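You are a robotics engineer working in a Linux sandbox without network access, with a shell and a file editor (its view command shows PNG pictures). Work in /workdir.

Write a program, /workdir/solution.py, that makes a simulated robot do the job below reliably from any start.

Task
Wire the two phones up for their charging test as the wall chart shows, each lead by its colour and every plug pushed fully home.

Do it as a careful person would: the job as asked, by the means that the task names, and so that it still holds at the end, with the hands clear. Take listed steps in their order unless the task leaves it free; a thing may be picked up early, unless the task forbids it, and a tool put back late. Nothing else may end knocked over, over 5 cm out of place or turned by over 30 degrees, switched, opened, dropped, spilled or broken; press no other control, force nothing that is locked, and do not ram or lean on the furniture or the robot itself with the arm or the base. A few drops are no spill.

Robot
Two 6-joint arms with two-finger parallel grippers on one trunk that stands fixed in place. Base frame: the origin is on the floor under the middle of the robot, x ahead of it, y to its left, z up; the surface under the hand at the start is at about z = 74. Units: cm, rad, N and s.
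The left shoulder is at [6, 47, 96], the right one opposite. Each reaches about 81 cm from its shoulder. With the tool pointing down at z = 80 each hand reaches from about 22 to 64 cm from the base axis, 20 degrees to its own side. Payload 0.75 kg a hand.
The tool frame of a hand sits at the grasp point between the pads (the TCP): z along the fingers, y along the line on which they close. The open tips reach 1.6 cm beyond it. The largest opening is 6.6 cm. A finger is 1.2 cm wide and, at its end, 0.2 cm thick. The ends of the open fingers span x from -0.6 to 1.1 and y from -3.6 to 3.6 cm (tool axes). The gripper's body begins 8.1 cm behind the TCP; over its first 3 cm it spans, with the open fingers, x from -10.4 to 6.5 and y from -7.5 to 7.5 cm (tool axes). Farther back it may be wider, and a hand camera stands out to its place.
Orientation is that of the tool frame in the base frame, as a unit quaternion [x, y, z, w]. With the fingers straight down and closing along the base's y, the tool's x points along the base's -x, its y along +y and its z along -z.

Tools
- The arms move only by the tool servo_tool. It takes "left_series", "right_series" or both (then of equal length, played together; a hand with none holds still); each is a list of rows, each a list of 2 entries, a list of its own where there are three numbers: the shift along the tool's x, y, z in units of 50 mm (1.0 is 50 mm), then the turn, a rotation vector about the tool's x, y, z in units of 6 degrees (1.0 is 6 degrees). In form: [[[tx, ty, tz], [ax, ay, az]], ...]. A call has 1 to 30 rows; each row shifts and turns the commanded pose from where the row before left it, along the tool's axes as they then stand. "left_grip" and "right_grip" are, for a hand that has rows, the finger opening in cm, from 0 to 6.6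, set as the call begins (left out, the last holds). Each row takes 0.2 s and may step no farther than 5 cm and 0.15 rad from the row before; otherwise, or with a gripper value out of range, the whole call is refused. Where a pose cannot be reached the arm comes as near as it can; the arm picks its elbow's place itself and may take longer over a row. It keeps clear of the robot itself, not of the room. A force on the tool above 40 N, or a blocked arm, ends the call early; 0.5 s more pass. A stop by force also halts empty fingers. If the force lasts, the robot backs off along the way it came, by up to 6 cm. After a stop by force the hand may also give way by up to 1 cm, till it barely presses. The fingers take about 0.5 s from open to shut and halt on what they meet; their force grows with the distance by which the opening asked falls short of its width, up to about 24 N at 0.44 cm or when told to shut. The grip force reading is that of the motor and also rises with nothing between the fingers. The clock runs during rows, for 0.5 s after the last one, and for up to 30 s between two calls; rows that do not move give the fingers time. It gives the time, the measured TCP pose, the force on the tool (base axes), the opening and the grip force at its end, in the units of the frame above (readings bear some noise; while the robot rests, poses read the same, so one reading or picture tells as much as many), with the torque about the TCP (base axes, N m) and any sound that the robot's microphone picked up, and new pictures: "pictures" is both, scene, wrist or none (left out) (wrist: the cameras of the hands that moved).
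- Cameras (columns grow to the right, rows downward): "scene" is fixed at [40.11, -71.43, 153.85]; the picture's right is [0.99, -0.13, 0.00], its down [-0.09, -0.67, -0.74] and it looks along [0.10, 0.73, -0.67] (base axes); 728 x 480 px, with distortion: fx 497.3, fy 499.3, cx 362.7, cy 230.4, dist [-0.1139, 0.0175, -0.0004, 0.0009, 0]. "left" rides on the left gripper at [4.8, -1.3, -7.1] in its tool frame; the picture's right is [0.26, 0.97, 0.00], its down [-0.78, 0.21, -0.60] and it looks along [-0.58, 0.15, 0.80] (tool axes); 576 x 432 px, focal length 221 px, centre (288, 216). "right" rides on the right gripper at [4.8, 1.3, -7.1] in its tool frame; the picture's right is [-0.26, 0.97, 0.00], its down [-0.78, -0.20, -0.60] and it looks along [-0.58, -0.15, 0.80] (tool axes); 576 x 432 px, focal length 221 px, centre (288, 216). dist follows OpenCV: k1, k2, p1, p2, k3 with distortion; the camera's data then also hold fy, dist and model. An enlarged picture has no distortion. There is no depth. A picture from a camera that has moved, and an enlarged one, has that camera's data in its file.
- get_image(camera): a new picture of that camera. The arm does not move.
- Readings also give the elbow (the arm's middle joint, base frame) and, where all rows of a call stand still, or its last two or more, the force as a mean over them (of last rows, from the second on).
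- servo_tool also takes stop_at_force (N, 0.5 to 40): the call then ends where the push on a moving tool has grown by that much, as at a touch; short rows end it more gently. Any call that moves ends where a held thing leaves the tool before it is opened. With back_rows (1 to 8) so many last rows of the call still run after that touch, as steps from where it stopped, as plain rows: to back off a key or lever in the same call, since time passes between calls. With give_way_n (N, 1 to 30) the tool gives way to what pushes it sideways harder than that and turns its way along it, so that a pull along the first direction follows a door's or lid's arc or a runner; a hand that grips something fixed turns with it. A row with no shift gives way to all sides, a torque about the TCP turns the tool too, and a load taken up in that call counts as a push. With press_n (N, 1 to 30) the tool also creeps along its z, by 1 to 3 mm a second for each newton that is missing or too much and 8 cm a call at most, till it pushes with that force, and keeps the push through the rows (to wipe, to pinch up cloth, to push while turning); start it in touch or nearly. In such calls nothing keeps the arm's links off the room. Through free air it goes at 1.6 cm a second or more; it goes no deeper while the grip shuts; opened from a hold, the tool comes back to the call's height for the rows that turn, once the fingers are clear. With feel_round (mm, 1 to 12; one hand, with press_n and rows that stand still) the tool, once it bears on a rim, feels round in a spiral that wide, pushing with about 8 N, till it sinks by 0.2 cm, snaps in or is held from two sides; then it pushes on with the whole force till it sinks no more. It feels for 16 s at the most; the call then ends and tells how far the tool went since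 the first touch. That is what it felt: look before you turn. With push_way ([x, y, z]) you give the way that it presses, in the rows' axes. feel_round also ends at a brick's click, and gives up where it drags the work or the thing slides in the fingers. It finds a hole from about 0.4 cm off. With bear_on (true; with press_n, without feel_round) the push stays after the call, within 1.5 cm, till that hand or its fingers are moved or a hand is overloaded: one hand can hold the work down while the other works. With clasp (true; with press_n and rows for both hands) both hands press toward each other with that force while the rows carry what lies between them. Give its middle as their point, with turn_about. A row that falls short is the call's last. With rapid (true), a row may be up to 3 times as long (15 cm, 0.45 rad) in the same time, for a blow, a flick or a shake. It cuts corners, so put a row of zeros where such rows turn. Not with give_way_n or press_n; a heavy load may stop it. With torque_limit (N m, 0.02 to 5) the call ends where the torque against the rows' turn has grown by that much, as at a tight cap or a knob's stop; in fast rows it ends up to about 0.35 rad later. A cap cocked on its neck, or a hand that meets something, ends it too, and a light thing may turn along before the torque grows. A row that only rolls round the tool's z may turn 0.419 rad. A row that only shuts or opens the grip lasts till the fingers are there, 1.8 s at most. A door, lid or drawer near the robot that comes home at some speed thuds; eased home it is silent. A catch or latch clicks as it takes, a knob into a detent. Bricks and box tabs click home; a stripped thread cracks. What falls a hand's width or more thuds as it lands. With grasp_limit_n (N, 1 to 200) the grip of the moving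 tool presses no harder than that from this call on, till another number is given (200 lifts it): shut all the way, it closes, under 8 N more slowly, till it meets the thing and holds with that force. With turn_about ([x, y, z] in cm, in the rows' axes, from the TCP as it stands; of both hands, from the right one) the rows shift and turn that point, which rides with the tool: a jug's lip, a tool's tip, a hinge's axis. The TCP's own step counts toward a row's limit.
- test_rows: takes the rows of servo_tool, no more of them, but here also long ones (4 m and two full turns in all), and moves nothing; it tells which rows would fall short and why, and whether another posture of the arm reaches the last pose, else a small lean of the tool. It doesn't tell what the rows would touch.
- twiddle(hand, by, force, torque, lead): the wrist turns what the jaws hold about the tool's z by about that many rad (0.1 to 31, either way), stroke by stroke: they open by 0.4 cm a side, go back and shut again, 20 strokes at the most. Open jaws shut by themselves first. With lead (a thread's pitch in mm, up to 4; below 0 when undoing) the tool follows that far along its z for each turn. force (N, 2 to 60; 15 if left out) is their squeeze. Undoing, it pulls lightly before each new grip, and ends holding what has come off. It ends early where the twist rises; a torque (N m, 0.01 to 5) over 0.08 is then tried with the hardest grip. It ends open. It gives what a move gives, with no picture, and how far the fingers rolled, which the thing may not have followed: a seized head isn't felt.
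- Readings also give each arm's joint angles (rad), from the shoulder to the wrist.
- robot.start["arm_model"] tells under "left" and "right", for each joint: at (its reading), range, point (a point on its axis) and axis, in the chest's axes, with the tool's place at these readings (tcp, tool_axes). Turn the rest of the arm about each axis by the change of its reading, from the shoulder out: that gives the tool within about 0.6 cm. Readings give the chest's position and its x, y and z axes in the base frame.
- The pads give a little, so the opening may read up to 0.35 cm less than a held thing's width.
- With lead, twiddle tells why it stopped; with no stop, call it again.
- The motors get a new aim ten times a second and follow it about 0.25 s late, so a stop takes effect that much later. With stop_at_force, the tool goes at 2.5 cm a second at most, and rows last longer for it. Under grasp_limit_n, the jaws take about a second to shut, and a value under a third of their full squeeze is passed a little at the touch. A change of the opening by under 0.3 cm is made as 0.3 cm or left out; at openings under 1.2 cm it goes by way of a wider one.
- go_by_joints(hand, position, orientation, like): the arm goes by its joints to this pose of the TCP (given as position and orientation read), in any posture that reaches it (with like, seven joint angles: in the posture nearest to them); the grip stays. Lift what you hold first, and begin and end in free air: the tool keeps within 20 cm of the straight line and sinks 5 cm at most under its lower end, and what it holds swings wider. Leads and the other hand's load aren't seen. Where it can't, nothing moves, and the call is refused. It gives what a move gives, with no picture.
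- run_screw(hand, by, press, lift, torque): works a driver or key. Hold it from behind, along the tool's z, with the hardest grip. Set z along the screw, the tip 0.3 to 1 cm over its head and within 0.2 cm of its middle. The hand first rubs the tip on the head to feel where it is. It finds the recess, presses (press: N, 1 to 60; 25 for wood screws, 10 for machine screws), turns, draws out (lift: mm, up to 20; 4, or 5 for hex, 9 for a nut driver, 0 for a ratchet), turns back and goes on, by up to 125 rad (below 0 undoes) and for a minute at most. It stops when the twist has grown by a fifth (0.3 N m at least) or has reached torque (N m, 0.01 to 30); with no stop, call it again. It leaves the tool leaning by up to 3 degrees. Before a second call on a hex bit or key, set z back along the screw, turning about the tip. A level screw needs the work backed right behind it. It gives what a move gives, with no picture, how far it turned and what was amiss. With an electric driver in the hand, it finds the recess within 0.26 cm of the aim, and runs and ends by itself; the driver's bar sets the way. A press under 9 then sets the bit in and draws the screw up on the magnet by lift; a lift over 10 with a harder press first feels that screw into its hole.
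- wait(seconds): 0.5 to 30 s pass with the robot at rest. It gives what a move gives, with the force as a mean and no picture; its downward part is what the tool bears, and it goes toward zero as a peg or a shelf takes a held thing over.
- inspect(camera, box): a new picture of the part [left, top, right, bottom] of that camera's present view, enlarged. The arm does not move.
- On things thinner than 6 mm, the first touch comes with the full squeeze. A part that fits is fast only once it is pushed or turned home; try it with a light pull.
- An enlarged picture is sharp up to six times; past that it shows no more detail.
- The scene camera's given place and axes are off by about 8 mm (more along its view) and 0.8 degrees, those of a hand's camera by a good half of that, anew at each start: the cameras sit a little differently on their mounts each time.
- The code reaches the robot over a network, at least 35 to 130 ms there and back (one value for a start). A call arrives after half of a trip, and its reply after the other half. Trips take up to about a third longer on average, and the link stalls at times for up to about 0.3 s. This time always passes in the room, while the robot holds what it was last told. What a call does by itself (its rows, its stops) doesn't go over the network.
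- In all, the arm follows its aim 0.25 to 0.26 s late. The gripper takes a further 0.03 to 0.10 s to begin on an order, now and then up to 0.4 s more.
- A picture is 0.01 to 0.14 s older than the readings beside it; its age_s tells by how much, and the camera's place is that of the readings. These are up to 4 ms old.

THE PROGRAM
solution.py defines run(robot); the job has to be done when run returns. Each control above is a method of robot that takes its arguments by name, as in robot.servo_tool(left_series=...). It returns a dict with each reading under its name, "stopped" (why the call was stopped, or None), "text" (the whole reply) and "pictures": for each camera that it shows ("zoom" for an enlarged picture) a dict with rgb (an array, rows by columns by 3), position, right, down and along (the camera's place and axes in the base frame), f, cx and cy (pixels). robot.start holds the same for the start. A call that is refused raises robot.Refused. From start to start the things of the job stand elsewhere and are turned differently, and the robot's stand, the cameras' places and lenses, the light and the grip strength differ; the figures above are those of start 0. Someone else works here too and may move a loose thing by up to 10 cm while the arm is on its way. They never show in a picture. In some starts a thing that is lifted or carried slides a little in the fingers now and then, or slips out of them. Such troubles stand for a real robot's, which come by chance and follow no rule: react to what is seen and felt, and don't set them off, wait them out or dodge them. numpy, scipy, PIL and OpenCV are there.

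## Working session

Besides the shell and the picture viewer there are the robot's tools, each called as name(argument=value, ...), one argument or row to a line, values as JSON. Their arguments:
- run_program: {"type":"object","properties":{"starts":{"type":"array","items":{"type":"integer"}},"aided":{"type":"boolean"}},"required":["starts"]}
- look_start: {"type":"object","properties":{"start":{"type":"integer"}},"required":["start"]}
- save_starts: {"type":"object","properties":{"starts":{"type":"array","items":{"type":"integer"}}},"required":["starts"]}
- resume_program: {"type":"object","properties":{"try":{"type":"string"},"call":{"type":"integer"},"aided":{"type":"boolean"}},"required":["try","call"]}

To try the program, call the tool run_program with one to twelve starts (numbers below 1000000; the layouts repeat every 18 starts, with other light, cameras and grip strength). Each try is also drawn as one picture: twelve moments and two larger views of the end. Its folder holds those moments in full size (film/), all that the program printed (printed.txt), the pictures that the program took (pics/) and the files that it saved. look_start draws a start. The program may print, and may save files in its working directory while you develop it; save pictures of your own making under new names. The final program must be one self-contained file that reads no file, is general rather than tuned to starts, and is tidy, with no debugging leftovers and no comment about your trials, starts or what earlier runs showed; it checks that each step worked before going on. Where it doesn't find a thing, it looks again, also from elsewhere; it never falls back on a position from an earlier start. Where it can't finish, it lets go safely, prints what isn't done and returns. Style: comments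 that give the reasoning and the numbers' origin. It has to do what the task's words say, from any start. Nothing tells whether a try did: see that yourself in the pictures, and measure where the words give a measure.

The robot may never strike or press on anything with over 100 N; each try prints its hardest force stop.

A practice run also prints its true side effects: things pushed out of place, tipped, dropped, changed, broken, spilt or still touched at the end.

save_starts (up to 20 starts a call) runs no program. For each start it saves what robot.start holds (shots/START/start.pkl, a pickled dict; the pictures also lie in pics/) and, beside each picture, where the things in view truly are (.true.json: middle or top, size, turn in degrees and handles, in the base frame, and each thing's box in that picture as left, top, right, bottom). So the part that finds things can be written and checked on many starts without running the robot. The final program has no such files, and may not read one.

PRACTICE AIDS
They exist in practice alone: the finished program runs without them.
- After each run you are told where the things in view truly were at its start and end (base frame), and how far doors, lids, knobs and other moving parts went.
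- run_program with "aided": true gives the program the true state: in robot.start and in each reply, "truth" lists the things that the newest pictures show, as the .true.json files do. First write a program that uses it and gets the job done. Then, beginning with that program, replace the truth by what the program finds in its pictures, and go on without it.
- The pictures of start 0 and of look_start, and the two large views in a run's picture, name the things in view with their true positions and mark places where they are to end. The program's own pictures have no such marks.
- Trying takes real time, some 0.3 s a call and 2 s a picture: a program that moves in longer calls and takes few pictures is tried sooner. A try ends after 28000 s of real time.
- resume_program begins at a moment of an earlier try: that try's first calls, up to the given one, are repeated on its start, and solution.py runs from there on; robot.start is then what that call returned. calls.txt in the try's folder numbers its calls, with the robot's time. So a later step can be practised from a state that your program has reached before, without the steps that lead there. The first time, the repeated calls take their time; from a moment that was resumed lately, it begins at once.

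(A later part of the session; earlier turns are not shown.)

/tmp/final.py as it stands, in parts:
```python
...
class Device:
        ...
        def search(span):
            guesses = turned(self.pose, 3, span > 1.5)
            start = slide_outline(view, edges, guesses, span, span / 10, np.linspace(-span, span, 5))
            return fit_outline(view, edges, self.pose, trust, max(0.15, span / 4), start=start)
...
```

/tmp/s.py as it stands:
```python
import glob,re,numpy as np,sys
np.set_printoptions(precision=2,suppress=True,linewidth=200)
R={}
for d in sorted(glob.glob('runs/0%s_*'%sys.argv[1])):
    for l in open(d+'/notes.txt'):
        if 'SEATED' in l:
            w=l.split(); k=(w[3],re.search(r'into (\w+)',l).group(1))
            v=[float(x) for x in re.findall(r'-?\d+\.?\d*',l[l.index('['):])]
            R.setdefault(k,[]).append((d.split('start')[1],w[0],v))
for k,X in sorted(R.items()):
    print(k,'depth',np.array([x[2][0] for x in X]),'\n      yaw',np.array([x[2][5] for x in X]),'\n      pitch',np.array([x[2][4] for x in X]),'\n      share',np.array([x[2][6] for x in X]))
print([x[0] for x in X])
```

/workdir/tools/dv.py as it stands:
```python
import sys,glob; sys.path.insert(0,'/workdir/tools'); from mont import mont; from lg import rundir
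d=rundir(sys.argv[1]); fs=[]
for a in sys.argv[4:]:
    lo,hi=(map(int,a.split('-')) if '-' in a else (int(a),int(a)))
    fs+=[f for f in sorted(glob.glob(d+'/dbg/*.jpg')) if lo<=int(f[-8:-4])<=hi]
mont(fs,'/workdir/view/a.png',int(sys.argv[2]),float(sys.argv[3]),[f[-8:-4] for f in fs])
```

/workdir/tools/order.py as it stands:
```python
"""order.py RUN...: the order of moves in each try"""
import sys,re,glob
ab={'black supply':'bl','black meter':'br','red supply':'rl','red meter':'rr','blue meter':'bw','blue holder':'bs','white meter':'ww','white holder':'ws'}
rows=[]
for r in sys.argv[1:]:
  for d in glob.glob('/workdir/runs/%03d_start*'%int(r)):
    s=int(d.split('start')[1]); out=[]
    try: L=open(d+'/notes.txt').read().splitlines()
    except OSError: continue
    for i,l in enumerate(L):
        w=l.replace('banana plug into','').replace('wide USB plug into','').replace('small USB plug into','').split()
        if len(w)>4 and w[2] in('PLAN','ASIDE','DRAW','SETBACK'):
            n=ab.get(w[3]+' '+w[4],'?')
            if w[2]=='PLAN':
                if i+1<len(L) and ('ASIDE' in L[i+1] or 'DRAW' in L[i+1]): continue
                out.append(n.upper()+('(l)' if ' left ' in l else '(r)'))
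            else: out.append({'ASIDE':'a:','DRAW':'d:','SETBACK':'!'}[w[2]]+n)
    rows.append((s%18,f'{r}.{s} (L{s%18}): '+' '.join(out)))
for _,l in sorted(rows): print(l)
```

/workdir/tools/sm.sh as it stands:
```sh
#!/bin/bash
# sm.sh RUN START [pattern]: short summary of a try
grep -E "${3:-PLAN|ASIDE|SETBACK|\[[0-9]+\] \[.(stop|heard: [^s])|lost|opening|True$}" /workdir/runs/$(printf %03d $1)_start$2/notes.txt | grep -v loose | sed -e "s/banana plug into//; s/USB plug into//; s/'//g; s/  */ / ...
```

run_program(
  starts=[504,505,508,509,513,516,518,519,520,506,514,507],
)

```text
start 504: the program ran to its end; ended at 783 s after 529 calls; force stops 0; side effects: none; picture: runs/039_start504/film.png
truly, at the start (base frame, cm): red lead middle [30.4, 6.1, 74.3]; red banana plug middle [41.2, 12.4, 74.5], turned -79.0 degrees; red banana plug middle [42.8, 4.6, 74.5], turned -79.0 degrees; black lead middle [30.4, 30.5, 74.3]; black banana plug middle [42.8, 31.3, 74.5], turned -105.0 degrees; black banana plug middle [40.7, 23.6, 74.5], turned -105.0 degrees; blue lead middle [27.3, -7.2, 74.2]; blue wide usb plug middle [38.7, -3.1, 74.5], turned -90.0 degrees; blue small usb plug middle [38.8, -11.1, 74.4], turned -90.0 degrees; white lead middle [34.9, -19.7, 74.2]; white wide usb plug middle [46.7, -22.2, 74.5], turned -121.0 degrees; white small usb plug middle [42.6, -29.1, 74.4], turned -121.0 degrees; phone holder middle [61.3, -17.6, 76.3], turned -89.0 degrees; charge meter middle [58.0, 5.5, 78.8], turned -90.0 degrees; bench supply middle [60.4, 25.3, 81.5], turned -92.0 degrees
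truly, at the end (base frame, cm): red lead middle [38.4, 15.5, 76.1]; red banana plug middle [49.7, 22.7, 78.0], turned -92.0 degrees; red banana plug middle [50.0, 8.5, 78.0], turned -90.0 degrees; black lead middle [38.7, 21.2, 76.0]; black banana plug middle [49.9, 28.7, 78.0], turned -92.0 degrees; black banana plug middle [50.0, 13.0, 78.0], turned -90.0 degrees; blue lead middle [40.9, -13.2, 76.0]; blue wide usb plug middle [49.7, -2.0, 78.0], turned -90.0 degrees; blue small usb plug middle [52.4, -23.3, 78.0], turned -90.0 degrees; white lead middle [40.1, -5.3, 76.1]; white wide usb plug middle [49.6, 2.7, 78.0], turned -88.0 degrees; bench supply middle [60.4, 25.3, 81.5], turned -92.0 degrees

start 505: the program ran to its end; ended at 828 s after 560 calls; force stops 0; side effects: none; picture: runs/039_start505/film.png
truly, at the start (base frame, cm): red lead middle [31.0, 0.8, 74.3]; red banana plug middle [41.2, 8.0, 74.5], turned -73.0 degrees; red banana plug middle [43.5, 0.4, 74.5], turned -73.0 degrees; black lead middle [25.8, 20.2, 74.3]; black banana plug middle [35.0, 28.6, 74.5], turned -66.0 degrees; black banana plug middle [38.2, 21.2, 74.5], turned -66.0 degrees; blue lead middle [25.7, -2.7, 74.3]; blue wide usb plug middle [37.0, 1.7, 74.5], turned -88.0 degrees; blue small usb plug middle [37.2, -6.3, 74.4], turned -88.0 degrees; white lead middle [32.2, -18.4, 74.2]; white wide usb plug middle [42.9, -12.8, 74.5], turned -82.0 degrees; white small usb plug middle [44.1, -20.7, 74.4], turned -82.0 degrees; charge meter middle [59.7, 4.8, 78.8], turned -94.0 degrees; phone holder middle [62.2, -19.0, 76.3], turned -85.0 degrees
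truly, at the end (base frame, cm): red lead middle [40.3, 14.3, 76.1]; red banana plug middle [51.9, 20.7, 78.0], turned -83.0 degrees; red banana plug middle [51.8, 8.3, 78.0], turned -94.0 degrees; black lead middle [40.2, 19.1, 76.2]; black banana plug middle [51.2, 26.6, 78.0], turned -83.0 degrees; black banana plug middle [52.1, 12.8, 78.0], turned -94.0 degrees; blue lead middle [42.5, -14.5, 75.9]; blue wide usb plug middle [50.8, -2.3, 78.0], turned -90.0 degrees; blue small usb plug middle [53.9, -25.2, 78.0], turned -87.0 degrees; white lead middle [41.6, -5.7, 76.0]; white wide usb plug middle [51.2, 2.5, 78.0], turned -93.0 degrees; white small usb plug middle [52.8, -14.4, 78.1], turned -84.0 degrees; bench supply middle [62.1, 24.9, 81.5], turned -83.0 degrees

start 508: the program ran to its end; ended at 775 s after 520 calls; force stops 0; side effects: none; picture: runs/039_start508/film.png
truly, at the start (base frame, cm): red lead middle [32.7, 2.5, 74.3]; red banana plug middle [44.2, 7.4, 74.5], turned -86.0 degrees; red banana plug middle [44.8, -0.6, 74.5], turned -86.0 degrees; black lead middle [27.1, 24.6, 74.3]; black banana plug middle [39.6, 24.0, 74.5], turned -112.0 degrees; black banana plug middle [36.6, 16.5, 74.5], turned -112.0 degrees; blue lead middle [30.3, -2.7, 74.3]; blue wide usb plug middle [40.9, 3.3, 74.5], turned -80.0 degrees; blue small usb plug middle [42.3, -4.6, 74.4], turned -80.0 degrees; white lead middle [28.9, -18.2, 74.2]; white wide usb plug middle [40.3, -14.3, 74.5], turned -91.0 degrees; white small usb plug middle [40.3, -22.3, 74.4], turned -91.0 degrees; bench supply middle [60.8, 31.3, 81.5], turned -83.0 degrees; charge meter middle [59.8, 11.3, 78.8], turned -86.0 degrees; phone holder middle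 [64.6, -13.2, 76.3], turned -85.0 degrees
truly, at the end (base frame, cm): red lead middle [39.6, 19.7, 76.1]; red banana plug middle [50.6, 27.1, 78.0], turned -83.0 degrees; red banana plug middle [51.6, 13.8, 78.0], turned -86.0 degrees; black lead middle [39.3, 24.7, 76.0]; black banana plug middle [49.9, 33.1, 78.0], turned -83.0 degrees; black banana plug middle [51.3, 18.3, 78.0], turned -86.0 degrees; blue lead middle [44.2, -9.3, 76.0]; blue wide usb plug middle [51.9, 3.2, 78.0], turned -84.0 degrees; blue small usb plug middle [56.2, -19.3, 78.0], turned -88.0 degrees; white lead middle [42.8, -1.7, 76.1]; white wide usb plug middle [51.6, 8.0, 78.0], turned -85.0 degrees; white small usb plug middle [55.3, -8.5, 78.0], turned -85.0 degrees; bench supply middle [60.8, 31.3, 81.5], turned -83.0 degrees

start 509: the program ran to its end; ended at 729 s after 505 calls; force stops 0; side effects: none; picture: runs/039_start509/film.png
truly, at the start (base frame, cm): red lead middle [28.8, 14.0, 74.3]; red banana plug middle [39.1, 21.0, 74.5], turned -75.0 degrees; red banana plug middle [41.2, 13.3, 74.5], turned -75.0 degrees; black lead middle [33.6, 30.5, 74.3]; black banana plug middle [44.6, 36.4, 74.5], turned -80.0 degrees; black banana plug middle [46.0, 28.6, 74.5], turned -80.0 degrees; blue lead middle [32.0, -8.5, 74.2]; blue wide usb plug middle [41.5, -1.0, 74.5], turned -71.0 degrees; blue small usb plug middle [44.1, -8.4, 74.4], turned -73.0 degrees; white lead middle [30.0, -14.2, 74.4]; white wide usb plug middle [41.9, -13.3, 74.5], turned -102.0 degrees; white small usb plug middle [40.4, -20.3, 74.4], turned -102.0 degrees; phone holder middle [58.1, -13.3, 76.3], turned -91.0 degrees; charge meter middle [58.0, 10.5, 78.8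], turned -90.0 degrees; bench supply middle [66.0, 31.8, 81.5], turned -72.0 degrees
truly, at the end (base frame, cm): red lead middle [42.5, 20.6, 76.0]; red banana plug middle [56.9, 25.7, 78.0], turned -72.0 degrees; red banana plug middle [50.0, 13.5, 78.0], turned -90.0 degrees; black lead middle [41.4, 25.1, 76.1]; black banana plug middle [55.0, 31.4, 78.0], turned -72.0 degrees; black banana plug middle [50.0, 18.0, 78.0], turned -90.0 degrees; blue lead middle [39.3, -7.7, 76.0]; blue wide usb plug middle [49.7, 3.0, 78.0], turned -90.0 degrees; blue small usb plug middle [49.2, -18.7, 78.0], turned -91.0 degrees; white lead middle [38.7, 0.8, 76.0]; white wide usb plug middle [49.7, 7.7, 78.0], turned -90.0 degrees; white small usb plug middle [49.3, -7.7, 78.0], turned -91.0 degrees; bench supply middle [66.0, 31.8, 81.5], turned -72.0 degrees

start 513: the program ran to its end; ended at 797 s after 533 calls; force stops 0; side effects: none; picture: runs/039_start513/film.png
truly, at the start (base frame, cm): red lead middle [34.3, 10.0, 74.3]; red banana plug middle [46.5, 12.7, 74.5], turned -96.0 degrees; red banana plug middle [45.7, 4.7, 74.5], turned -96.0 degrees; black lead middle [25.3, 27.8, 74.3]; black banana plug middle [36.1, 34.1, 74.5], turned -78.0 degrees; black banana plug middle [37.7, 26.3, 74.5], turned -78.0 degrees; blue lead middle [27.2, -0.2, 74.2]; blue wide usb plug middle [39.1, 2.3, 74.5], turned -98.0 degrees; blue small usb plug middle [38.0, -5.6, 74.4], turned -98.0 degrees; white lead middle [28.0, -18.9, 74.2]; white wide usb plug middle [38.7, -13.4, 74.5], turned -82.0 degrees; white small usb plug middle [39.9, -21.4, 74.4], turned -82.0 degrees; charge meter middle [59.3, 11.1, 78.8], turned -89.0 degrees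; bench supply middle [66.7, 31.6, 81.5], turned -79.0 degrees; phone holder middle [65.4, -14.4, 76.3], turned -94.0 degrees
truly, at the end (base frame, cm): red lead middle [43.3, 19.5, 76.2]; red banana plug middle [56.8, 26.6, 78.0], turned -79.0 degrees; red banana plug middle [51.2, 13.9, 78.0], turned -89.0 degrees; black lead middle [42.4, 26.8, 75.9]; black banana plug middle [55.7, 32.5, 78.0], turned -79.0 degrees; black banana plug middle [51.1, 18.4, 78.0], turned -89.0 degrees; blue lead middle [43.7, -8.8, 76.0]; blue wide usb plug middle [51.1, 3.4, 78.0], turned -88.0 degrees; blue small usb plug middle [56.1, -19.2, 78.0], turned -94.0 degrees; white lead middle [43.4, -1.5, 76.1]; white wide usb plug middle [51.0, 8.1, 78.0], turned -88.0 degrees; white small usb plug middle [56.9, -8.2, 78.0], turned -94.0 degrees

start 516: the program ran to its end; ended at 807 s after 528 calls; force stops 0; side effects: none; picture: runs/039_start516/film.png
truly, at the start (base frame, cm): red lead middle [33.3, 0.8, 74.3]; red banana plug middle [45.8, 1.4, 74.5], turned -106.0 degrees; red banana plug middle [43.6, -6.3, 74.5], turned -106.0 degrees; black lead middle [30.2, 15.2, 74.3]; black banana plug middle [42.6, 13.4, 74.5], turned -117.0 degrees; black banana plug middle [38.9, 6.3, 74.5], turned -117.0 degrees; blue lead middle [34.3, -22.0, 74.2]; blue wide usb plug middle [43.5, -14.2, 74.5], turned -69.0 degrees; blue small usb plug middle [46.4, -21.6, 74.4], turned -69.0 degrees; white lead middle [32.0, -38.4, 74.2]; white wide usb plug middle [42.7, -32.9, 74.5], turned -82.0 degrees; white small usb plug middle [43.9, -40.8, 74.4], turned -82.0 degrees; charge meter middle [57.7, -8.6, 78.8], turned -88.0 degrees; bench supply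 middle [61.3, 13.0, 81.5], turned -79.0 degrees; phone holder middle [63.2, -33.1, 76.3], turned -85.0 degrees
truly, at the end (base frame, cm): red lead middle [39.1, 0.9, 76.3]; red banana plug middle [51.5, 8.0, 78.0], turned -79.0 degrees; red banana plug middle [49.6, -5.9, 78.0], turned -88.0 degrees; black lead middle [38.6, 5.8, 76.0]; black banana plug middle [50.3, 13.9, 78.0], turned -79.0 degrees; blue lead middle [42.5, -29.2, 76.0]; blue wide usb plug middle [49.6, -16.4, 78.0], turned -87.0 degrees; blue small usb plug middle [54.8, -39.4, 78.0], turned -86.0 degrees; white lead middle [41.1, -21.1, 76.1]; white wide usb plug middle [49.5, -11.7, 78.0], turned -87.0 degrees; white small usb plug middle [53.8, -28.4, 78.1], turned -85.0 degrees; phone holder middle [63.2, -33.1, 76.3], turned -85.0 degrees

start 518: the program ran to its end; ended at 1157 s after 769 calls; force stops 0; side effects: none; picture: runs/039_start518/film.png
truly, at the start (base frame, cm): red lead middle [37.8, 15.5, 74.3]; red banana plug middle [49.5, 19.9, 74.5], turned -88.0 degrees; red banana plug middle [49.7, 11.9, 74.5], turned -88.0 degrees; black lead middle [28.6, 23.4, 74.2]; black banana plug middle [41.2, 24.3, 74.5], turned -104.0 degrees; black banana plug middle [39.0, 16.7, 74.6], turned -103.0 degrees; blue lead middle [32.1, 2.6, 74.2]; blue wide usb plug middle [43.5, 6.6, 74.5], turned -90.0 degrees; blue small usb plug middle [43.5, -1.4, 74.4], turned -90.0 degrees; white lead middle [34.5, -13.7, 74.2]; white wide usb plug middle [46.2, -10.8, 74.5], turned -95.0 degrees; white small usb plug middle [45.5, -18.7, 74.4], turned -95.0 degrees; charge meter middle [62.6, 11.8, 78.8], turned -86.0 degrees; bench supply middle [67.5, 30.4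, 81.5], turned -91.0 degrees
truly, at the end (base frame, cm): red lead middle [45.9, 19.0, 78.3]; red banana plug middle [56.8, 27.6, 78.0], turned -91.0 degrees; red banana plug middle [54.5, 14.0, 78.0], turned -85.0 degrees; black lead middle [44.4, 26.9, 76.0]; black banana plug middle [57.0, 33.6, 78.0], turned -91.0 degrees; black banana plug middle [54.1, 18.5, 78.0], turned -85.0 degrees; blue lead middle [43.7, -7.2, 75.8]; blue wide usb plug middle [55.0, 3.5, 78.0], turned -85.0 degrees; blue small usb plug middle [52.2, -19.2, 78.0], turned -93.0 degrees; white lead middle [46.0, 2.2, 76.0]; white wide usb plug middle [54.7, 8.3, 78.0], turned -86.0 degrees; white small usb plug middle [52.3, -8.3, 78.0], turned -90.0 degrees

start 519: the program ran to its end; ended at 1010 s after 652 calls; force stops 0; side effects: none; picture: runs/039_start519/film.png
truly, at the start (base frame, cm): red lead middle [33.8, -12.0, 74.3]; red banana plug middle [42.3, -2.9, 74.5], turned -62.0 degrees; red banana plug middle [46.1, -9.9, 74.5], turned -62.0 degrees; black lead middle [33.0, 3.5, 74.3]; black banana plug middle [41.7, 12.4, 74.5], turned -63.0 degrees; black banana plug middle [45.4, 5.3, 74.5], turned -63.0 degrees; blue lead middle [28.7, -24.7, 74.2]; blue wide usb plug middle [38.7, -18.0, 74.5], turned -76.0 degrees; blue small usb plug middle [40.7, -25.8, 74.4], turned -76.0 degrees; white lead middle [26.2, -43.9, 74.2]; white wide usb plug middle [33.4, -34.2, 74.5], turned -56.0 degrees; white small usb plug middle [37.9, -40.8, 74.4], turned -56.0 degrees; phone holder middle [57.4, -32.8, 76.3], turned -92.0 degrees; charge meter middle [58.0, -9.5, 78.8], turned -90.0 degrees
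truly, at the end (base frame, cm): red lead middle [42.7, 1.9, 76.0]; red banana plug middle [57.3, 6.5, 78.0], turned -92.0 degrees; red banana plug middle [50.0, -6.5, 78.0], turned -90.0 degrees; black lead middle [43.0, 7.4, 76.0]; black banana plug middle [57.5, 12.5, 78.0], turned -92.0 degrees; black banana plug middle [50.0, -2.0, 78.0], turned -90.0 degrees; blue lead middle [38.7, -27.0, 76.0]; blue wide usb plug middle [49.7, -17.0, 78.0], turned -90.0 degrees; blue small usb plug middle [48.2, -37.9, 78.0], turned -94.0 degrees; white lead middle [38.3, -18.6, 76.1]; white wide usb plug middle [49.7, -12.3, 78.0], turned -90.0 degrees; white small usb plug middle [48.7, -27.0, 78.0], turned -92.0 degrees; phone holder middle [57.4, -32.8, 76.3], turned -92.0 degrees

start 520: the program ran to its end; ended at 912 s after 593 calls; force stops 0; side effects: none; picture: runs/039_start520/film.png
truly, at the start (base frame, cm): red lead middle [29.9, 0.9, 74.4]; red banana plug middle [36.8, 10.1, 74.5], turned -63.0 degrees; red banana plug middle [43.3, 3.5, 74.5], turned -63.0 degrees; black lead middle [30.2, 22.8, 74.3]; black banana plug middle [41.4, 28.3, 74.5], turned -82.0 degrees; black banana plug middle [42.5, 20.4, 74.5], turned -82.0 degrees; blue lead middle [26.6, -3.0, 74.3]; blue wide usb plug middle [38.7, -4.1, 74.6], turned -112.0 degrees; blue small usb plug middle [35.3, -11.2, 74.4], turned -114.0 degrees; white lead middle [34.5, -20.6, 74.2]; white wide usb plug middle [46.6, -20.7, 74.5], turned -110.0 degrees; white small usb plug middle [43.9, -28.2, 74.4], turned -110.0 degrees; bench supply middle [60.9, 20.6, 81.5], turned -89.0 degrees; charge meter middle [58.0, 0.7, 78.8], turned -100.0 degrees
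truly, at the end (base frame, cm): red lead middle [39.0, 11.6, 76.0]; red banana plug middle [50.4, 17.4, 78.0], turned -89.0 degrees; red banana plug middle [50.7, 5.0, 78.0], turned -100.0 degrees; black lead middle [39.4, 16.7, 76.2]; black banana plug middle [50.3, 23.4, 78.0], turned -89.0 degrees; black banana plug middle [51.5, 9.5, 78.0], turned -100.0 degrees; blue lead middle [40.7, -16.7, 76.0]; blue wide usb plug middle [48.5, -5.2, 78.0], turned -100.0 degrees; blue small usb plug middle [52.3, -28.4, 78.0], turned -98.0 degrees; white lead middle [41.0, -9.1, 76.1]; white wide usb plug middle [49.3, -0.6, 78.0], turned -100.0 degrees; white small usb plug middle [53.7, -17.5, 78.0], turned -98.0 degrees; bench supply middle [60.9, 20.6, 81.5], turned -89.0 degrees

start 506: the program ran to its end; ended at 815 s after 575 calls; force stops 0; side effects: none; picture: runs/039_start506/film.png
truly, at the start (base frame, cm): red lead middle [29.6, 0.0, 74.3]; red banana plug middle [41.8, -2.6, 74.5], turned -121.0 degrees; red banana plug middle [37.7, -9.5, 74.5], turned -121.0 degrees; black lead middle [34.0, 10.6, 74.3]; black banana plug middle [46.4, 11.9, 74.5], turned -103.0 degrees; black banana plug middle [44.7, 4.1, 74.5], turned -103.0 degrees; blue lead middle [27.1, -17.4, 74.2]; blue wide usb plug middle [39.0, -15.1, 74.5], turned -99.0 degrees; blue small usb plug middle [37.8, -23.0, 74.4], turned -99.0 degrees; white lead middle [30.0, -33.2, 74.2]; white wide usb plug middle [41.6, -29.6, 74.5], turned -92.0 degrees; white small usb plug middle [41.3, -37.6, 74.4], turned -92.0 degrees; charge meter middle [58.0, -9.5, 78.8], turned -90.0 degrees; bench supply middle [63.8, 11.0, 81.5], turned -77.0 degrees; phone holder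 middle [61.3, -33.0, 76.3], turned -98.0 degrees
truly, at the end (base frame, cm): red lead middle [40.7, 0.4, 76.3]; red banana plug middle [54.1, 5.7, 78.0], turned -77.0 degrees; red banana plug middle [50.0, -6.5, 78.0], turned -90.0 degrees; black lead middle [40.0, 4.9, 76.0]; black banana plug middle [52.8, 11.5, 78.0], turned -77.0 degrees; black banana plug middle [50.0, -2.0, 78.0], turned -90.0 degrees; blue lead middle [40.3, -27.2, 76.0]; blue wide usb plug middle [49.7, -17.0, 78.0], turned -90.0 degrees; blue small usb plug middle [51.7, -37.1, 78.0], turned -99.0 degrees; white lead middle [40.6, -19.8, 76.2]; white wide usb plug middle [49.7, -12.3, 78.0], turned -89.0 degrees; white small usb plug middle [53.2, -26.3, 78.0], turned -98.0 degrees; phone holder middle [61.3, -33.0, 76.3], turned -98.0 degrees

start 514: the program ran to its end; ended at 770 s after 530 calls; force stops 0; side effects: none; picture: runs/039_start514/film.png
truly, at the start (base frame, cm): red lead middle [33.1, -4.9, 74.4]; red banana plug middle [45.0, -1.0, 74.5], turned -88.0 degrees; red banana plug middle [44.9, -9.0, 74.5], turned -91.0 degrees; black lead middle [31.9, 3.2, 74.4]; black banana plug middle [39.6, 13.0, 74.5], turned -55.0 degrees; black banana plug middle [43.9, 6.2, 74.5], turned -59.0 degrees; blue lead middle [39.6, -24.8, 74.2]; blue wide usb plug middle [49.6, -18.1, 74.5], turned -76.0 degrees; blue small usb plug middle [51.6, -25.8, 74.4], turned -76.0 degrees; white lead middle [37.1, -40.4, 74.2]; white wide usb plug middle [46.1, -32.3, 74.5], turned -67.0 degrees; white small usb plug middle [49.2, -39.6, 74.4], turned -67.0 degrees; charge meter middle [60.6, -10.0, 78.8], turned -90.0 degrees; bench supply middle [65.6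, 9.9, 81.5], turned -81.0 degrees; phone holder middle [65.0, -34.0, 76.3], turned -99.0 degrees
truly, at the end (base frame, cm): red lead middle [42.7, -0.1, 76.2]; red banana plug middle [55.6, 5.4, 78.0], turned -82.0 degrees; red banana plug middle [52.6, -7.0, 78.0], turned -90.0 degrees; black lead middle [42.4, 3.4, 76.0]; black banana plug middle [54.7, 11.3, 78.0], turned -81.0 degrees; black banana plug middle [52.6, -2.5, 78.0], turned -90.0 degrees; blue lead middle [43.5, -28.0, 76.0]; blue wide usb plug middle [52.3, -17.5, 78.0], turned -90.0 degrees; blue small usb plug middle [55.3, -38.1, 78.0], turned -99.0 degrees; white lead middle [43.9, -21.0, 76.2]; white wide usb plug middle [52.3, -12.9, 78.0], turned -89.0 degrees; white small usb plug middle [57.0, -27.3, 78.1], turned -99.0 degrees

start 507: the program ran to its end; ended at 826 s after 533 calls; force stops 0; side effects: none; picture: runs/039_start507/film.png
truly, at the start (base frame, cm): red lead middle [32.9, 20.5, 74.3]; red banana plug middle [45.3, 21.3, 74.5], turned -105.0 degrees; red banana plug middle [43.2, 13.6, 74.5], turned -105.0 degrees; black lead middle [26.1, 30.7, 74.3]; black banana plug middle [38.0, 34.4, 74.5], turned -91.0 degrees; black banana plug middle [37.8, 26.4, 74.5], turned -91.0 degrees; blue lead middle [31.0, -5.9, 74.2]; blue wide usb plug middle [42.4, -1.9, 74.5], turned -90.0 degrees; blue small usb plug middle [42.4, -9.9, 74.4], turned -90.0 degrees; white lead middle [28.3, -17.2, 74.2]; white wide usb plug middle [40.1, -14.4, 74.5], turned -96.0 degrees; white small usb plug middle [39.2, -22.4, 74.4], turned -96.0 degrees; bench supply middle [61.7, 30.6, 81.5], turned -83.0 degrees; charge meter middle [60.5, 9.2, 78.8],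 turned -88.0 degrees
truly, at the end (base frame, cm): red lead middle [40.6, 18.2, 76.1]; red banana plug middle [51.6, 26.3, 78.0], turned -83.0 degrees; red banana plug middle [52.3, 11.9, 78.0], turned -88.0 degrees; black lead middle [40.3, 23.6, 76.0]; black banana plug middle [50.9, 32.2, 78.0], turned -83.0 degrees; black banana plug middle [52.2, 16.4, 78.0], turned -88.0 degrees; blue lead middle [41.2, -9.5, 76.0]; blue wide usb plug middle [52.4, 1.4, 78.0], turned -87.0 degrees; blue small usb plug middle [50.0, -21.0, 78.0], turned -88.0 degrees; white lead middle [40.4, -0.2, 75.9]; white wide usb plug middle [52.3, 6.1, 78.0], turned -88.0 degrees; white small usb plug middle [49.3, -10.0, 78.0], turned -86.0 degrees; bench supply middle [61.8, 30.6, 81.5], turned -83.0 degrees
```

```bash
cd /workdir; for s in 504 505 508 509 513 516 518 519 520 506 514 507; do echo "== $s"; cat runs/039_start$s/printed.txt | tail -3 | cut -c1-150; bash tools/sm.sh 39 $s 'SETBACK|MISS|stop|pop|lost|opening|thud|no plug|RESYNC' | cut -c1-170; done; python3 tools/order.py 39;  python3 /tmp/s.py 39 | grep -v "share\|pitch"
```

```text
== 504
99 L RESYNC [0.74 0.4 1.85]
248 L RESYNC [-1.51 0.36 -1.74]
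266 L RESYNC [ 0.33 -0.84 1.85]
288 L RESYNC [-0.02 1.25 -1.6 ]
397 L RESYNC [-0.16 -0.52 2.45]
== 505
== 508
== 509
== 513
414 L no plug
416 L no plug
418 L no plug
420 L no plug
422 L opening 0.0
424 L SETBACK black meter MINUS the fingers have missed the plug
== 516
197 L no plug
== 518
163 L MISS the plug does not go in
180 L MISS the tip slid past the hole
195 L MISS the plug does not go in
212 L MISS the tip slid past the hole
227 L MISS the plug does not go in
238 L SETBACK white wide meter OUT A the plug does not go in
272 L no plug
359 L no plug
361 L no plug
730 R RESYNC [ 0.53 -0.32 1.99]
== 519
378 L opening 0.3
380 L SETBACK black meter MINUS the fingers have missed the plug
== 520
131 L opening 0.0
133 L SETBACK blue wide meter OUT B the fingers have missed the plug
== 506
== 514
== 507
39.504 (L0): BW(r) a:bl BL(l) a:br RL(l) RR(l) BR(l) WW(r) a:ws BS(r) WS(r)
39.505 (L1): a:bw RL(l) RR(l) BR(l) BL(l) BW(l) a:ww WW(l) a:ws a:ws BS(r) WS(r)
39.506 (L2): BW(r) WW(r) BL(l) a:br a:br RL(l) BR(l) a:ws BS(r) WS(r) RR(l)
39.507 (L3): BW(l) a:ww WW(l) RR(l) RL(l) BL(l) BR(l) a:ws a:ws BS(r) WS(r)
39.508 (L4): a:bw BL(l) BR(l) RL(l) RR(l) BW(l) a:ww WW(l) BS(r) WS(r)
39.509 (L5): BW(r) a:ww WW(l) RR(l) RL(l) BR(l) BL(l) a:ws BS(r) WS(r)
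39.513 (L9): RL(l) RR(l) BL(l) BW(l) a:ww WW(l) BS(r) WS(r) a:br !br a:br BR(l)
39.514 (L10): BW(r) WW(r) RR(r) a:br RL(l) BR(l) BL(l) a:ws BS(r) WS(r)
39.516 (L12): RR(r) BL(l) a:rl BR(l) RL(l) BW(r) WW(r) a:ws a:ws BS(r) WS(r)
39.518 (L14): BW(l) a:ww WW(l) !ww a:ww BL(l) WW(l) a:ws a:ws BS(r) WS(r) a:br RR(l) a:br RL(l) BR(l)
39.519 (L15): BW(r) BL(l) a:br a:rl RR(r) a:br a:rl RL(l) BR(l) !br BR(l) a:ww WW(r) a:ws BS(r) WS(r)
39.520 (L16): a:bw a:rr a:bw !bw RR(l) BR(l) RL(l) BL(l) BW(l) a:bs WW(r) a:ws a:ws BS(r) WS(r)
('black', 'meter') depth [-0.03 -0.02 -0.02 -0.04 -0.03  0.03  0.   -0.    0.01 -0.07 -0.03 -0.01] 
      yaw [ 0.4  1.   0.1  0.6  0.7  0.7  0.8 -0.3  0.7  0.4 -0.   1. ] 
('black', 'supply') depth [0.04 0.   0.05 0.04 0.07 0.05 0.04 0.02 0.05 0.05 0.03 0.06] 
      yaw [ 0.6 -0.1 -0.1  0.   0.5 -0.3 -0.2  0.   0.   0.5  0.7  0.2] 
('blue', 'holder') depth [ 0.06 -0.02 -0.03 -0.04 -0.01  0.02 -0.05  0.01 -0.   -0.04 -0.01 -0.  ] 
      yaw [-1.1 -2.5 -0.7 -1.3 -2.5 -0.4 -0.2 -0.4 -1.4 -2.9 -2.2 -0.1] 
('blue', 'meter') depth [ 0.01 -0.08 -0.01 -0.02 -0.01  0.03  0.08 -0.01 -0.02 -0.08  0.   -0.02] 
      yaw [0.7 4.3 0.6 0.5 2.9 0.4 1.1 0.3 1.6 0.4 0.6 0.8] 
('red', 'meter') depth [-0.02 -0.04  0.01 -0.06 -0.01  0.01 -0.02 -0.03 -0.04 -0.02 -0.04 -0.01] 
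      yaw [-0.1 -0.   0.  -0.  -0.1  0.1 -0.2 -0.1 -0.1  0.   0.   0.5] 
('red', 'supply') depth [0.05 0.03 0.04 0.07 0.06 0.09 0.08 0.05 0.03 0.02 0.06 0.08] 
      yaw [ 0.1 -0.1 -0.1 -0.2 -0.2 -0.1 -0.5  0.1 -0.  -0.3  0.2  0.2] 
('white', 'holder') depth [ 0.04  0.01 -0.02 -0.05  0.01 -0.   -0.05 -0.01  0.04 -0.01 -0.    0.01] 
      yaw [ 0.2  1.1  0.5  0.1 -0.  -0.   0.1  0.   0.   0.1  0.1 -0. ] 
('white', 'meter') depth [-0.08 -0.04 -0.1  -0.06 -0.04 -0.08 -0.06 -0.04 -0.05 -0.09 -0.06 -0.08] 
      yaw [ 2.1  0.3  0.9 -0.5  0.7 -0.4  0.1  1.5  1.1 -1.   0.7  0.6] 
['504', '505', '506', '507', '508', '509', '513', '514', '516', '518', '519', '520']
```

```bash
cd /workdir && bash tools/sm.sh 39 518 '.' | awk '$1>=128 && $1<=200' | cut -c1-150; grep CALIB runs/039_start518/notes.txt;  bash tools/sm.sh 39 518 'SWEEP|tip' | awk '$1>=330 && $1<=420' | cut -c1-150;
```

```text
128 L plug [38.93 5.6 74.8 ] [ 1.9 0.6 -147.6] off [-0.13 -0.08 -0.1 ] 0.7 62
128 L take [-0.53 -0.07 2.27] [-0.57 -0.06 2.39] [-0.8 -3.9 -0. ] [-6.52 5.33 1.63]
130 L plug [38.98 5.65 74.88] [ -3.5 -1.1 -148.2] off [0.05 0.05 0.08] 0.7 62
130 L take [ 0.03 -0.06 0.11] [ 0.06 -0.05 -0.03] [0.1 4.4 0.5] [-5.96 4.89 1.95]
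136 L tip [-5.52 0.41 5.9 ] [ 1.3 0.3 -0.3] (0.8, 57)
139 R hold touch [0.11 0.22 0.32] [-5.4 -5.25 7.01] 3.26
142 R hold [0.06 0.18 0.31] [ 4.36 3.73 19.5 ]
144 L held change [ 0.02 0.01 -0.03] [ 0.2 -0.5 -0. ] 0.75 44 1.6
145 L tip [-2.66 0.14 -0.17] [ 0.2 -0.4 0. ] (0.97, 59)
147 L tip [-1.53 -0.12 -0.45] [ 0.7 1. -0.3] (0.93, 68)
149 L tip [-0.59 0.62 0.18] [-0.3 -0. 0.6] (0.95, 53)
151 L tip [-0.47 0.09 0.37] [-0.1 -0.2 -0.4] (1.0, 55)
153 L tip [-0.41 0.36 -0.02] [-0.2 -0.1 0. ] (0.98, 63)
155 L tip [-0.41 0.08 0.17] [-0.3 -0. -0. ] (0.97, 61)
157 L tip [-0.32 0.33 0.15] [0. 0.1 0.2] (0.97, 60)
159 L tip [0.05 0.07 0.08] [0.3 0.5 0.3] (0.98, 52)
159 L SWEEP 0 [-0.92 -0.4 ] [0.05 0.07 0.08] [-7.36 4.58 3.69]
161 L tip [0.06 0.05 0.09] [0.4 0.4 0.3] (0.98, 52)
161 L push 7 [0.06 0.05 0.09] [-7.56 1.45 1.5 ] slid 0.0
163 L tip [ 0.09 -0.02 0.05] [0.3 0.3 0.6] (0.96, 51)
163 L push 10 [ 0.09 -0.02 0.05] [-8.87 0.23 1.24] slid 0.02
163 L MISS the plug does not go in
168 L tip [-3.22 -0.38 1.33] [-0.5 -0.5 0.4] (0.91, 61)
170 L tip [-0.78 0.2 -0.19] [ 0.2 -0.2 0. ] (0.91, 67)
172 L tip [-0.5 0.34 0.22] [-0.1 0.2 -0.2] (0.9, 56)
174 L tip [-0.33 0.26 -0.14] [-0.2 0.1 -0.1] (1.0, 63)
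176 L tip [-0.3 0.33 0.15] [ 0.1 -0.2 -0.1] (0.98, 61)
178 L tip [-0.55 0.35 0.04] [ 0. 0.1 -0.1] (0.94, 58)
180 L tip [-0.02 -0.16 -0.32] [ 0.2 0.8 -0.4] (0.99, 67)
180 L SWEEP 0.1 [-0.92 -0.38] [-0.02 -0.16 -0.32] [-5.04 2.07 1.37]
180 L MISS the tip slid past the hole
184 L held change [-0.05 0.01 0.02] [0.3 0. 0.6] 0.7 44 1.6
185 L tip [-3.11 -0.49 1.33] [-0.5 -1. 0.3] (0.91, 58)
187 L tip [-0.87 0.2 0.13] [0. 0.4 0. ] (0.92, 60)
189 L tip [-0.28 0.35 0.18] [ 0.2 0.2 -0.2] (0.97, 58)
191 L tip [ 0.01 -0.09 0.07] [ 0.7 0.8 -0.1] (0.98, 60)
191 L SWEEP -0.1 [-0.93 -0.38] [ 0.01 -0.09 0.07] [-7.91 5.12 3.98]
193 L tip [ 0. -0.09 0.1 ] [0.5 0.6 0.1] (1.0, 51)
193 L push 7 [ 0. -0.09 0.1 ] [-4.64 -4.02 2.34] slid 0.04
195 L tip [ 0.02 -0.09 0.1 ] [ 0.5 0.5 -0.1] (1.0, 52)
195 L push 10 [ 0.02 -0.09 0.1 ] [-8.49 -3.33 2.22] slid 0.06
195 L MISS the plug does not go in
200 L tip [-3.03 -0.59 1.33] [-1.3 -0.4 0. ] (0.92, 59)
46 - CALIBRATED [0.48 0.43 0.56 0.29 0.28 0.28 0.53 0.6  0.54 0.7  0.6 ] [ 1.11 -0.56  0.71 -3.39 -0.63  2.45] [-0.2  -0.65  0.88  1.23 -0.61 -1.16] [57.89 30.86 74.  ] [ 0.   0.  -0.7] [55.83 11.57 74.  ] [0.  0.  4.7] [ 53.37 -13.74  74.  ] [0.  0.  0.2]
331 L tip [1.38 0.01 0.02] [-0.2 -3.3 0.7] (1.0, 55)
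333 L tip [ 1.36 -0.01 0.01] [-0.3 -3.1 0.4] (1.0, 54)
366 L tip [-5.25 0.14 7.17] [ 0.7 -0.4 1. ] (0.96, 72)
375 L tip [-2.82 0.14 -0.52] [-0.2 2.5 1.5] (1.0, 57)
377 L tip [-0.99 0.46 0.09] [0.4 0.3 0.1] (1.0, 70)
379 L tip [-0.4 0.07 0.06] [0.1 0. 0. ] (0.97, 60)
381 L tip [-0.43 0.26 0.12] [-0.1 -0.1 -0.1] (0.98, 59)
383 L tip [ 0.08 -0.05 0.16] [ 0.2 -0.7 -0.2] (0.97, 56)
383 L SWEEP 0 [-0.92 -0.39] [ 0.08 -0.05 0.16] [-4.91 2.35 1.69]
385 L tip [ 0.22 -0.02 0.14] [-0. -0.8 0.3] (0.97, 57)
387 L tip [ 0.35 -0.04 0.13] [-0.2 -0.6 0.5] (0.97, 58)
```

View /workdir/runs/039_start518/film.png

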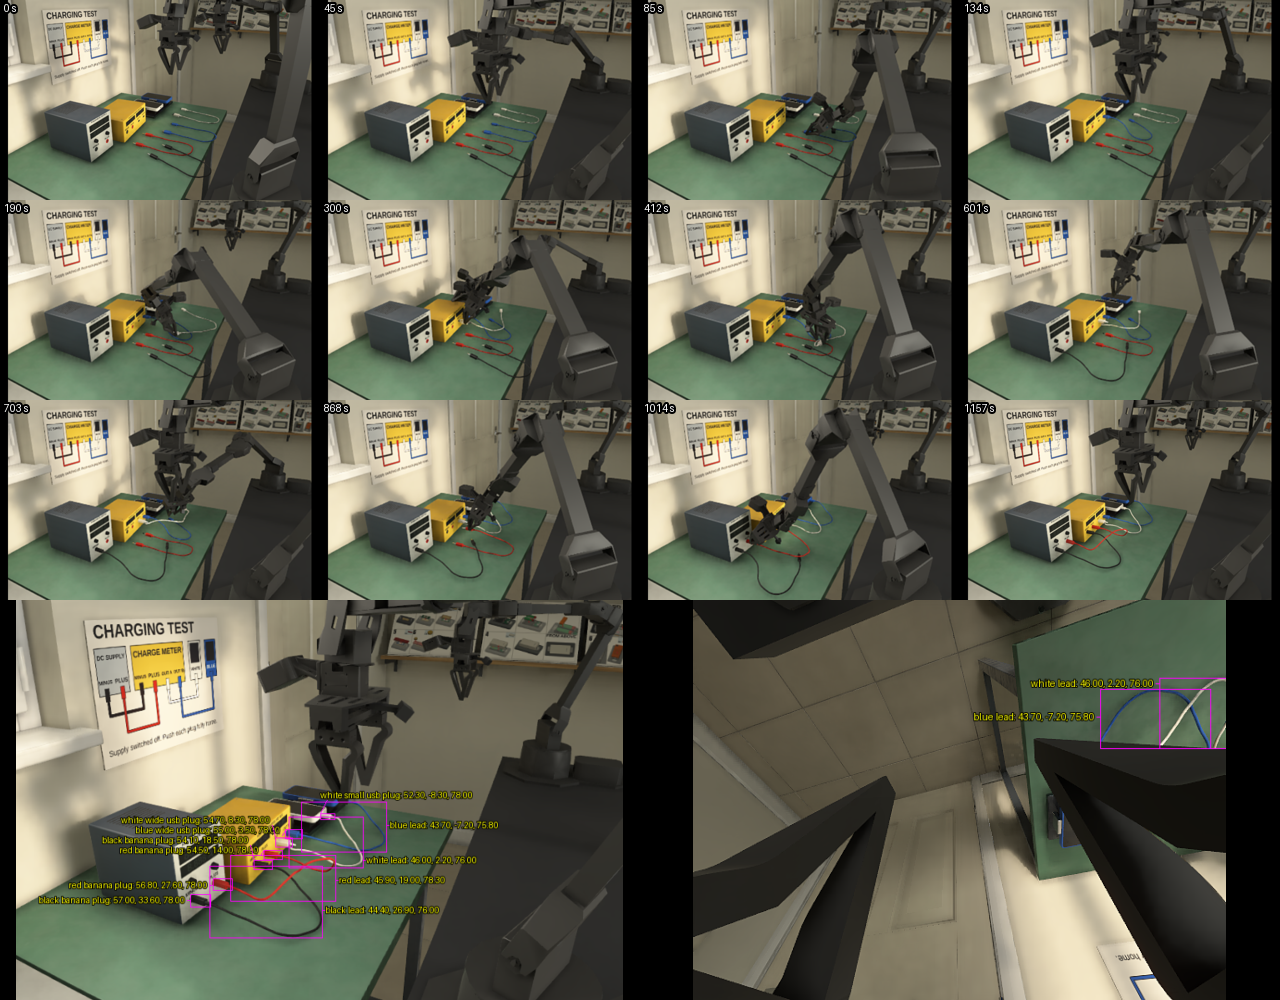

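```bash
cd /workdir && cat > /tmp/bias.py <<'EOF'
import glob,re,numpy as np,collections,sys
np.set_printoptions(precision=2,suppress=True,linewidth=200)
R=collections.defaultdict(list); S=collections.defaultdict(list)
for d in sorted(glob.glob('runs/'+sys.argv[1]+'_*')):
    cur=None; P=[]
    for l in open(d+'/notes.txt'):
        m=re.search(r'PLAN (\w+) (\w+).*into (\w+).* (left|right) (\d+) (-?\d+)',l)
        if m: cur=m.group(1,2,3,4); P=[]
        if 'SWEEP' in l: P=[]
        if ' push ' in l and cur:
            v=[float(x) for x in re.findall(r'-?\d+\.?\d*',l[l.index('['):l.index(']')])]
            if l.strip().endswith('True'):
                P=[p for p in P if p[0]>0.3]
                if P: R[cur].append(np.mean(P,0))
                cur=None
            else: P.append(v)
for k,v in sorted(R.items()):
    v=np.array(v); print(k,len(v),'mean yz',v[:,1:].mean(0),'sd',v[:,1:].std(0))
EOF
python3 /tmp/bias.py '03[3-69]'; python3 tools/dv.py 39.518 4 0.55 121-130 144 159 161 374 383 387
```

```text
('black', 'banana', 'meter', 'left') 53 mean yz [-0.01 -0.01] sd [0.03 0.06]
('black', 'banana', 'supply', 'left') 54 mean yz [ 0.01 -0.03] sd [0.02 0.04]
('blue', 'small', 'holder', 'right') 53 mean yz [0.02 0.02] sd [0.06 0.06]
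('blue', 'wide', 'meter', 'left') 17 mean yz [-0.02  0.08] sd [0.01 0.03]
('blue', 'wide', 'meter', 'right') 37 mean yz [0.05 0.08] sd [0.02 0.06]
('red', 'banana', 'meter', 'left') 42 mean yz [-0.01  0.04] sd [0.02 0.03]
('red', 'banana', 'meter', 'right') 11 mean yz [0.   0.04] sd [0.02 0.07]
('red', 'banana', 'supply', 'left') 53 mean yz [ 0.01 -0.02] sd [0.03 0.05]
('white', 'small', 'holder', 'right') 52 mean yz [0.02 0.01] sd [0.05 0.06]
('white', 'wide', 'meter', 'left') 19 mean yz [0.01 0.09] sd [0.02 0.03]
('white', 'wide', 'meter', 'right') 34 mean yz [0.06 0.08] sd [0.03 0.08]
```

View /workdir/view/a.png

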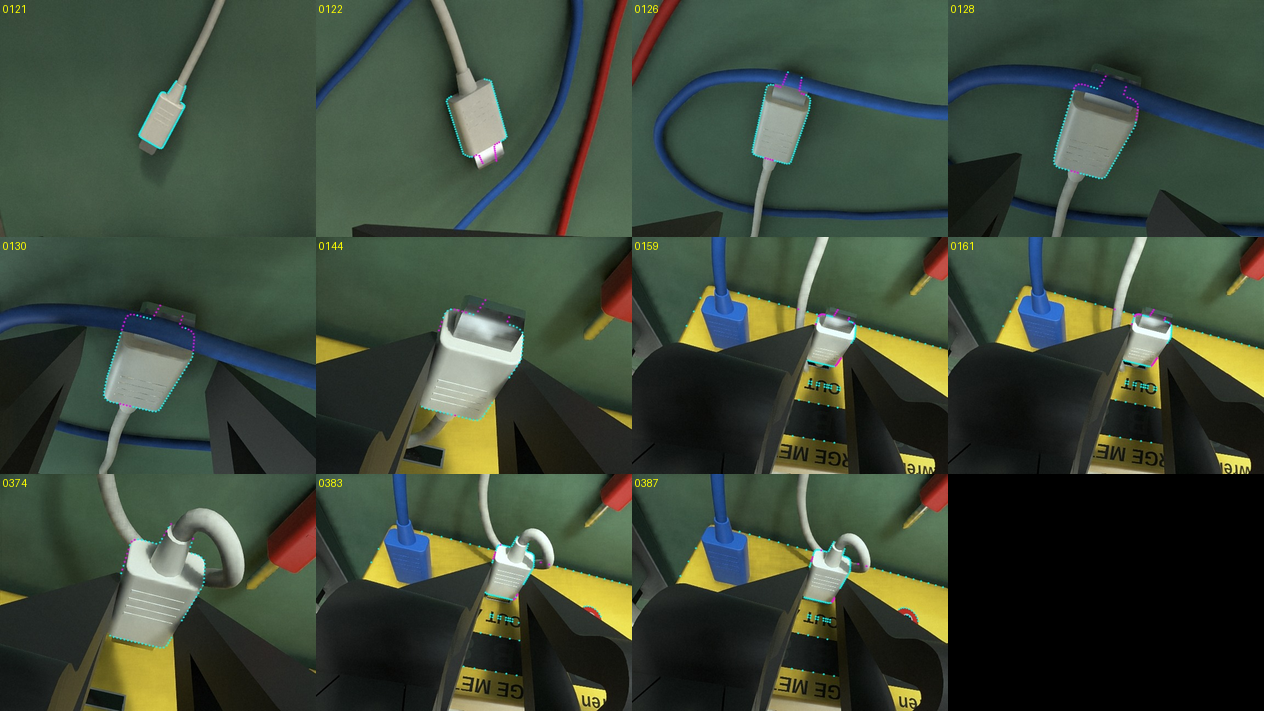

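```bash
cd /workdir && grep loose runs/039_start518/notes.txt | awk '$1>100 && $1<125'; cat tools/ov.py | head -30; cat > /tmp/loose.py <<'EOF'
import glob,re,numpy as np
R=[]
for d in sorted(glob.glob('runs/03[5-69]_*')):
    for l in open(d+'/notes.txt'):
        if ' loose ' in l:
            m=re.search(r'^(\d+) . loose (\w+) (\w+).*?\[(.*?)\] \[(.*?)\] \[(.*?)\] (\d+)',l)
            sh=max(float(x) for x in re.findall(r'\d\.\d+',m.group(6))); yaw=float(m.group(5).split()[2])
            R.append((m.group(2),sh,int(m.group(7)),yaw,d[5:],m.group(1)))
for c in('red','black','blue','white'):
    s=np.array([r[1] for r in R if r[0]==c]); print(c,len(s),np.percentile(s,[1,5,25,50]))
print([r for r in R if abs(r[3])>95 and r[1]>.55])
print([r for r in R if .5<r[1]<.72])
EOF
python3 /tmp/loose.py
```

```text
101 R loose white small USB [ 47.08 -18.8   74.5 ] [-0.7  0.  -4.9] [1.0, 0.34] 99 False False
118 R loose black banana [40.15 17.14 73.91] [  0.1  -1.2 -14.5] [0.94] 93 False False
119 R loose black banana [42.31 24.55 74.22] [  0.2  -0.4 -13.9] [0.99] 98 False False
120 R loose blue small USB [47.6  -4.87 74.49] [ -0.2  -0.7 -23.5] [1.0, 0.39] 100 False False
121 R loose white small USB [ 46.89 -18.96  74.63] [  1.7  -0.2 -32.1] [1.0, 0.4] 98 False False
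122 R loose white wide USB [38.99  5.39 74.95] [  -1.    -2.  -148.4] [0.63, 0.78] 62 False False
"""ov.py RUN.START side cols scale [from to]: the overview pictures of a run (the whole picture before 'loose' notes), cropped"""
import sys,re; sys.path.insert(0,'/workdir/tools'); from lg import *; from mont import mont
d=rundir(sys.argv[1]); L=load(d); side=sys.argv[2]; lo,hi=(int(sys.argv[5]),int(sys.argv[6])) if len(sys.argv)>6 else (0,1e9)
ns=[int(l.split()[0]) for l in open(d+'/notes.txt') if ' OPTIONS' in l and l.split()[1]==side]
ims=[];lab=[]
for n in ns:
    while L[n][1]!='get_image': n-=1
    if lo<=n<=hi:
        im=getpic(L,n)['rgb'][:230,60:520]; ims.append(np.ascontiguousarray(im[::-1,::-1])); lab.append(str(n))
mont(ims,'view/a.png',int(sys.argv[3]),float(sys.argv[4]),lab)
red 420 [0.1737 0.9795 1.     1.    ]
black 374 [0.3373 0.78   0.9    0.96  ]
blue 583 [0.45 0.95 1.   1.  ]
white 629 [0.1928 0.24   0.48   1.    ]
[('blue', 0.62, 35, 168.4, '036_start35', '59'), ('black', 0.75, 67, 178.7, '039_start507', '46'), ('white', 0.78, 62, -148.4, '039_start518', '122'), ('white', 0.96, 70, -118.0, '039_start518', '253'), ('white', 0.89, 90, -117.0, '039_start518', '262')]
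[('black', 0.67, 64, 24.5, '035_start1', '46'), ('black', 0.61, 57, 28.7, '035_start15', '48'), ('black', 0.63, 58, 29.5, '035_start15', '117'), ('black', 0.6, 59, 10.6, '035_start5', '179'), ('black', 0.62, 62, 10.5, '035_start5', '232'), ('black', 0.66, 65, 10.4, '035_start5', '275'), ('blue', 0.54, 56, 29.3, '036_start31', '47'), ('blue', 0.52, 55, 2.9, '036_start31', '192'), ('red', 0.67, 68, 8.5, '036_start31', '194'), ('blue', 0.62, 35, 168.4, '036_start35', '59'), ('blue', 0.52, 28, 168.3, '036_start35', '160'), ('white', 0.53, 29, 39.8, '036_start46', '167'), ('white', 0.51, 31, 39.4, '036_start46', '223'), ('black', 0.6, 38, 3.7, '039_start507', '122'), ('white', 0.55, 40, 11.1, '039_start507', '187')]
```

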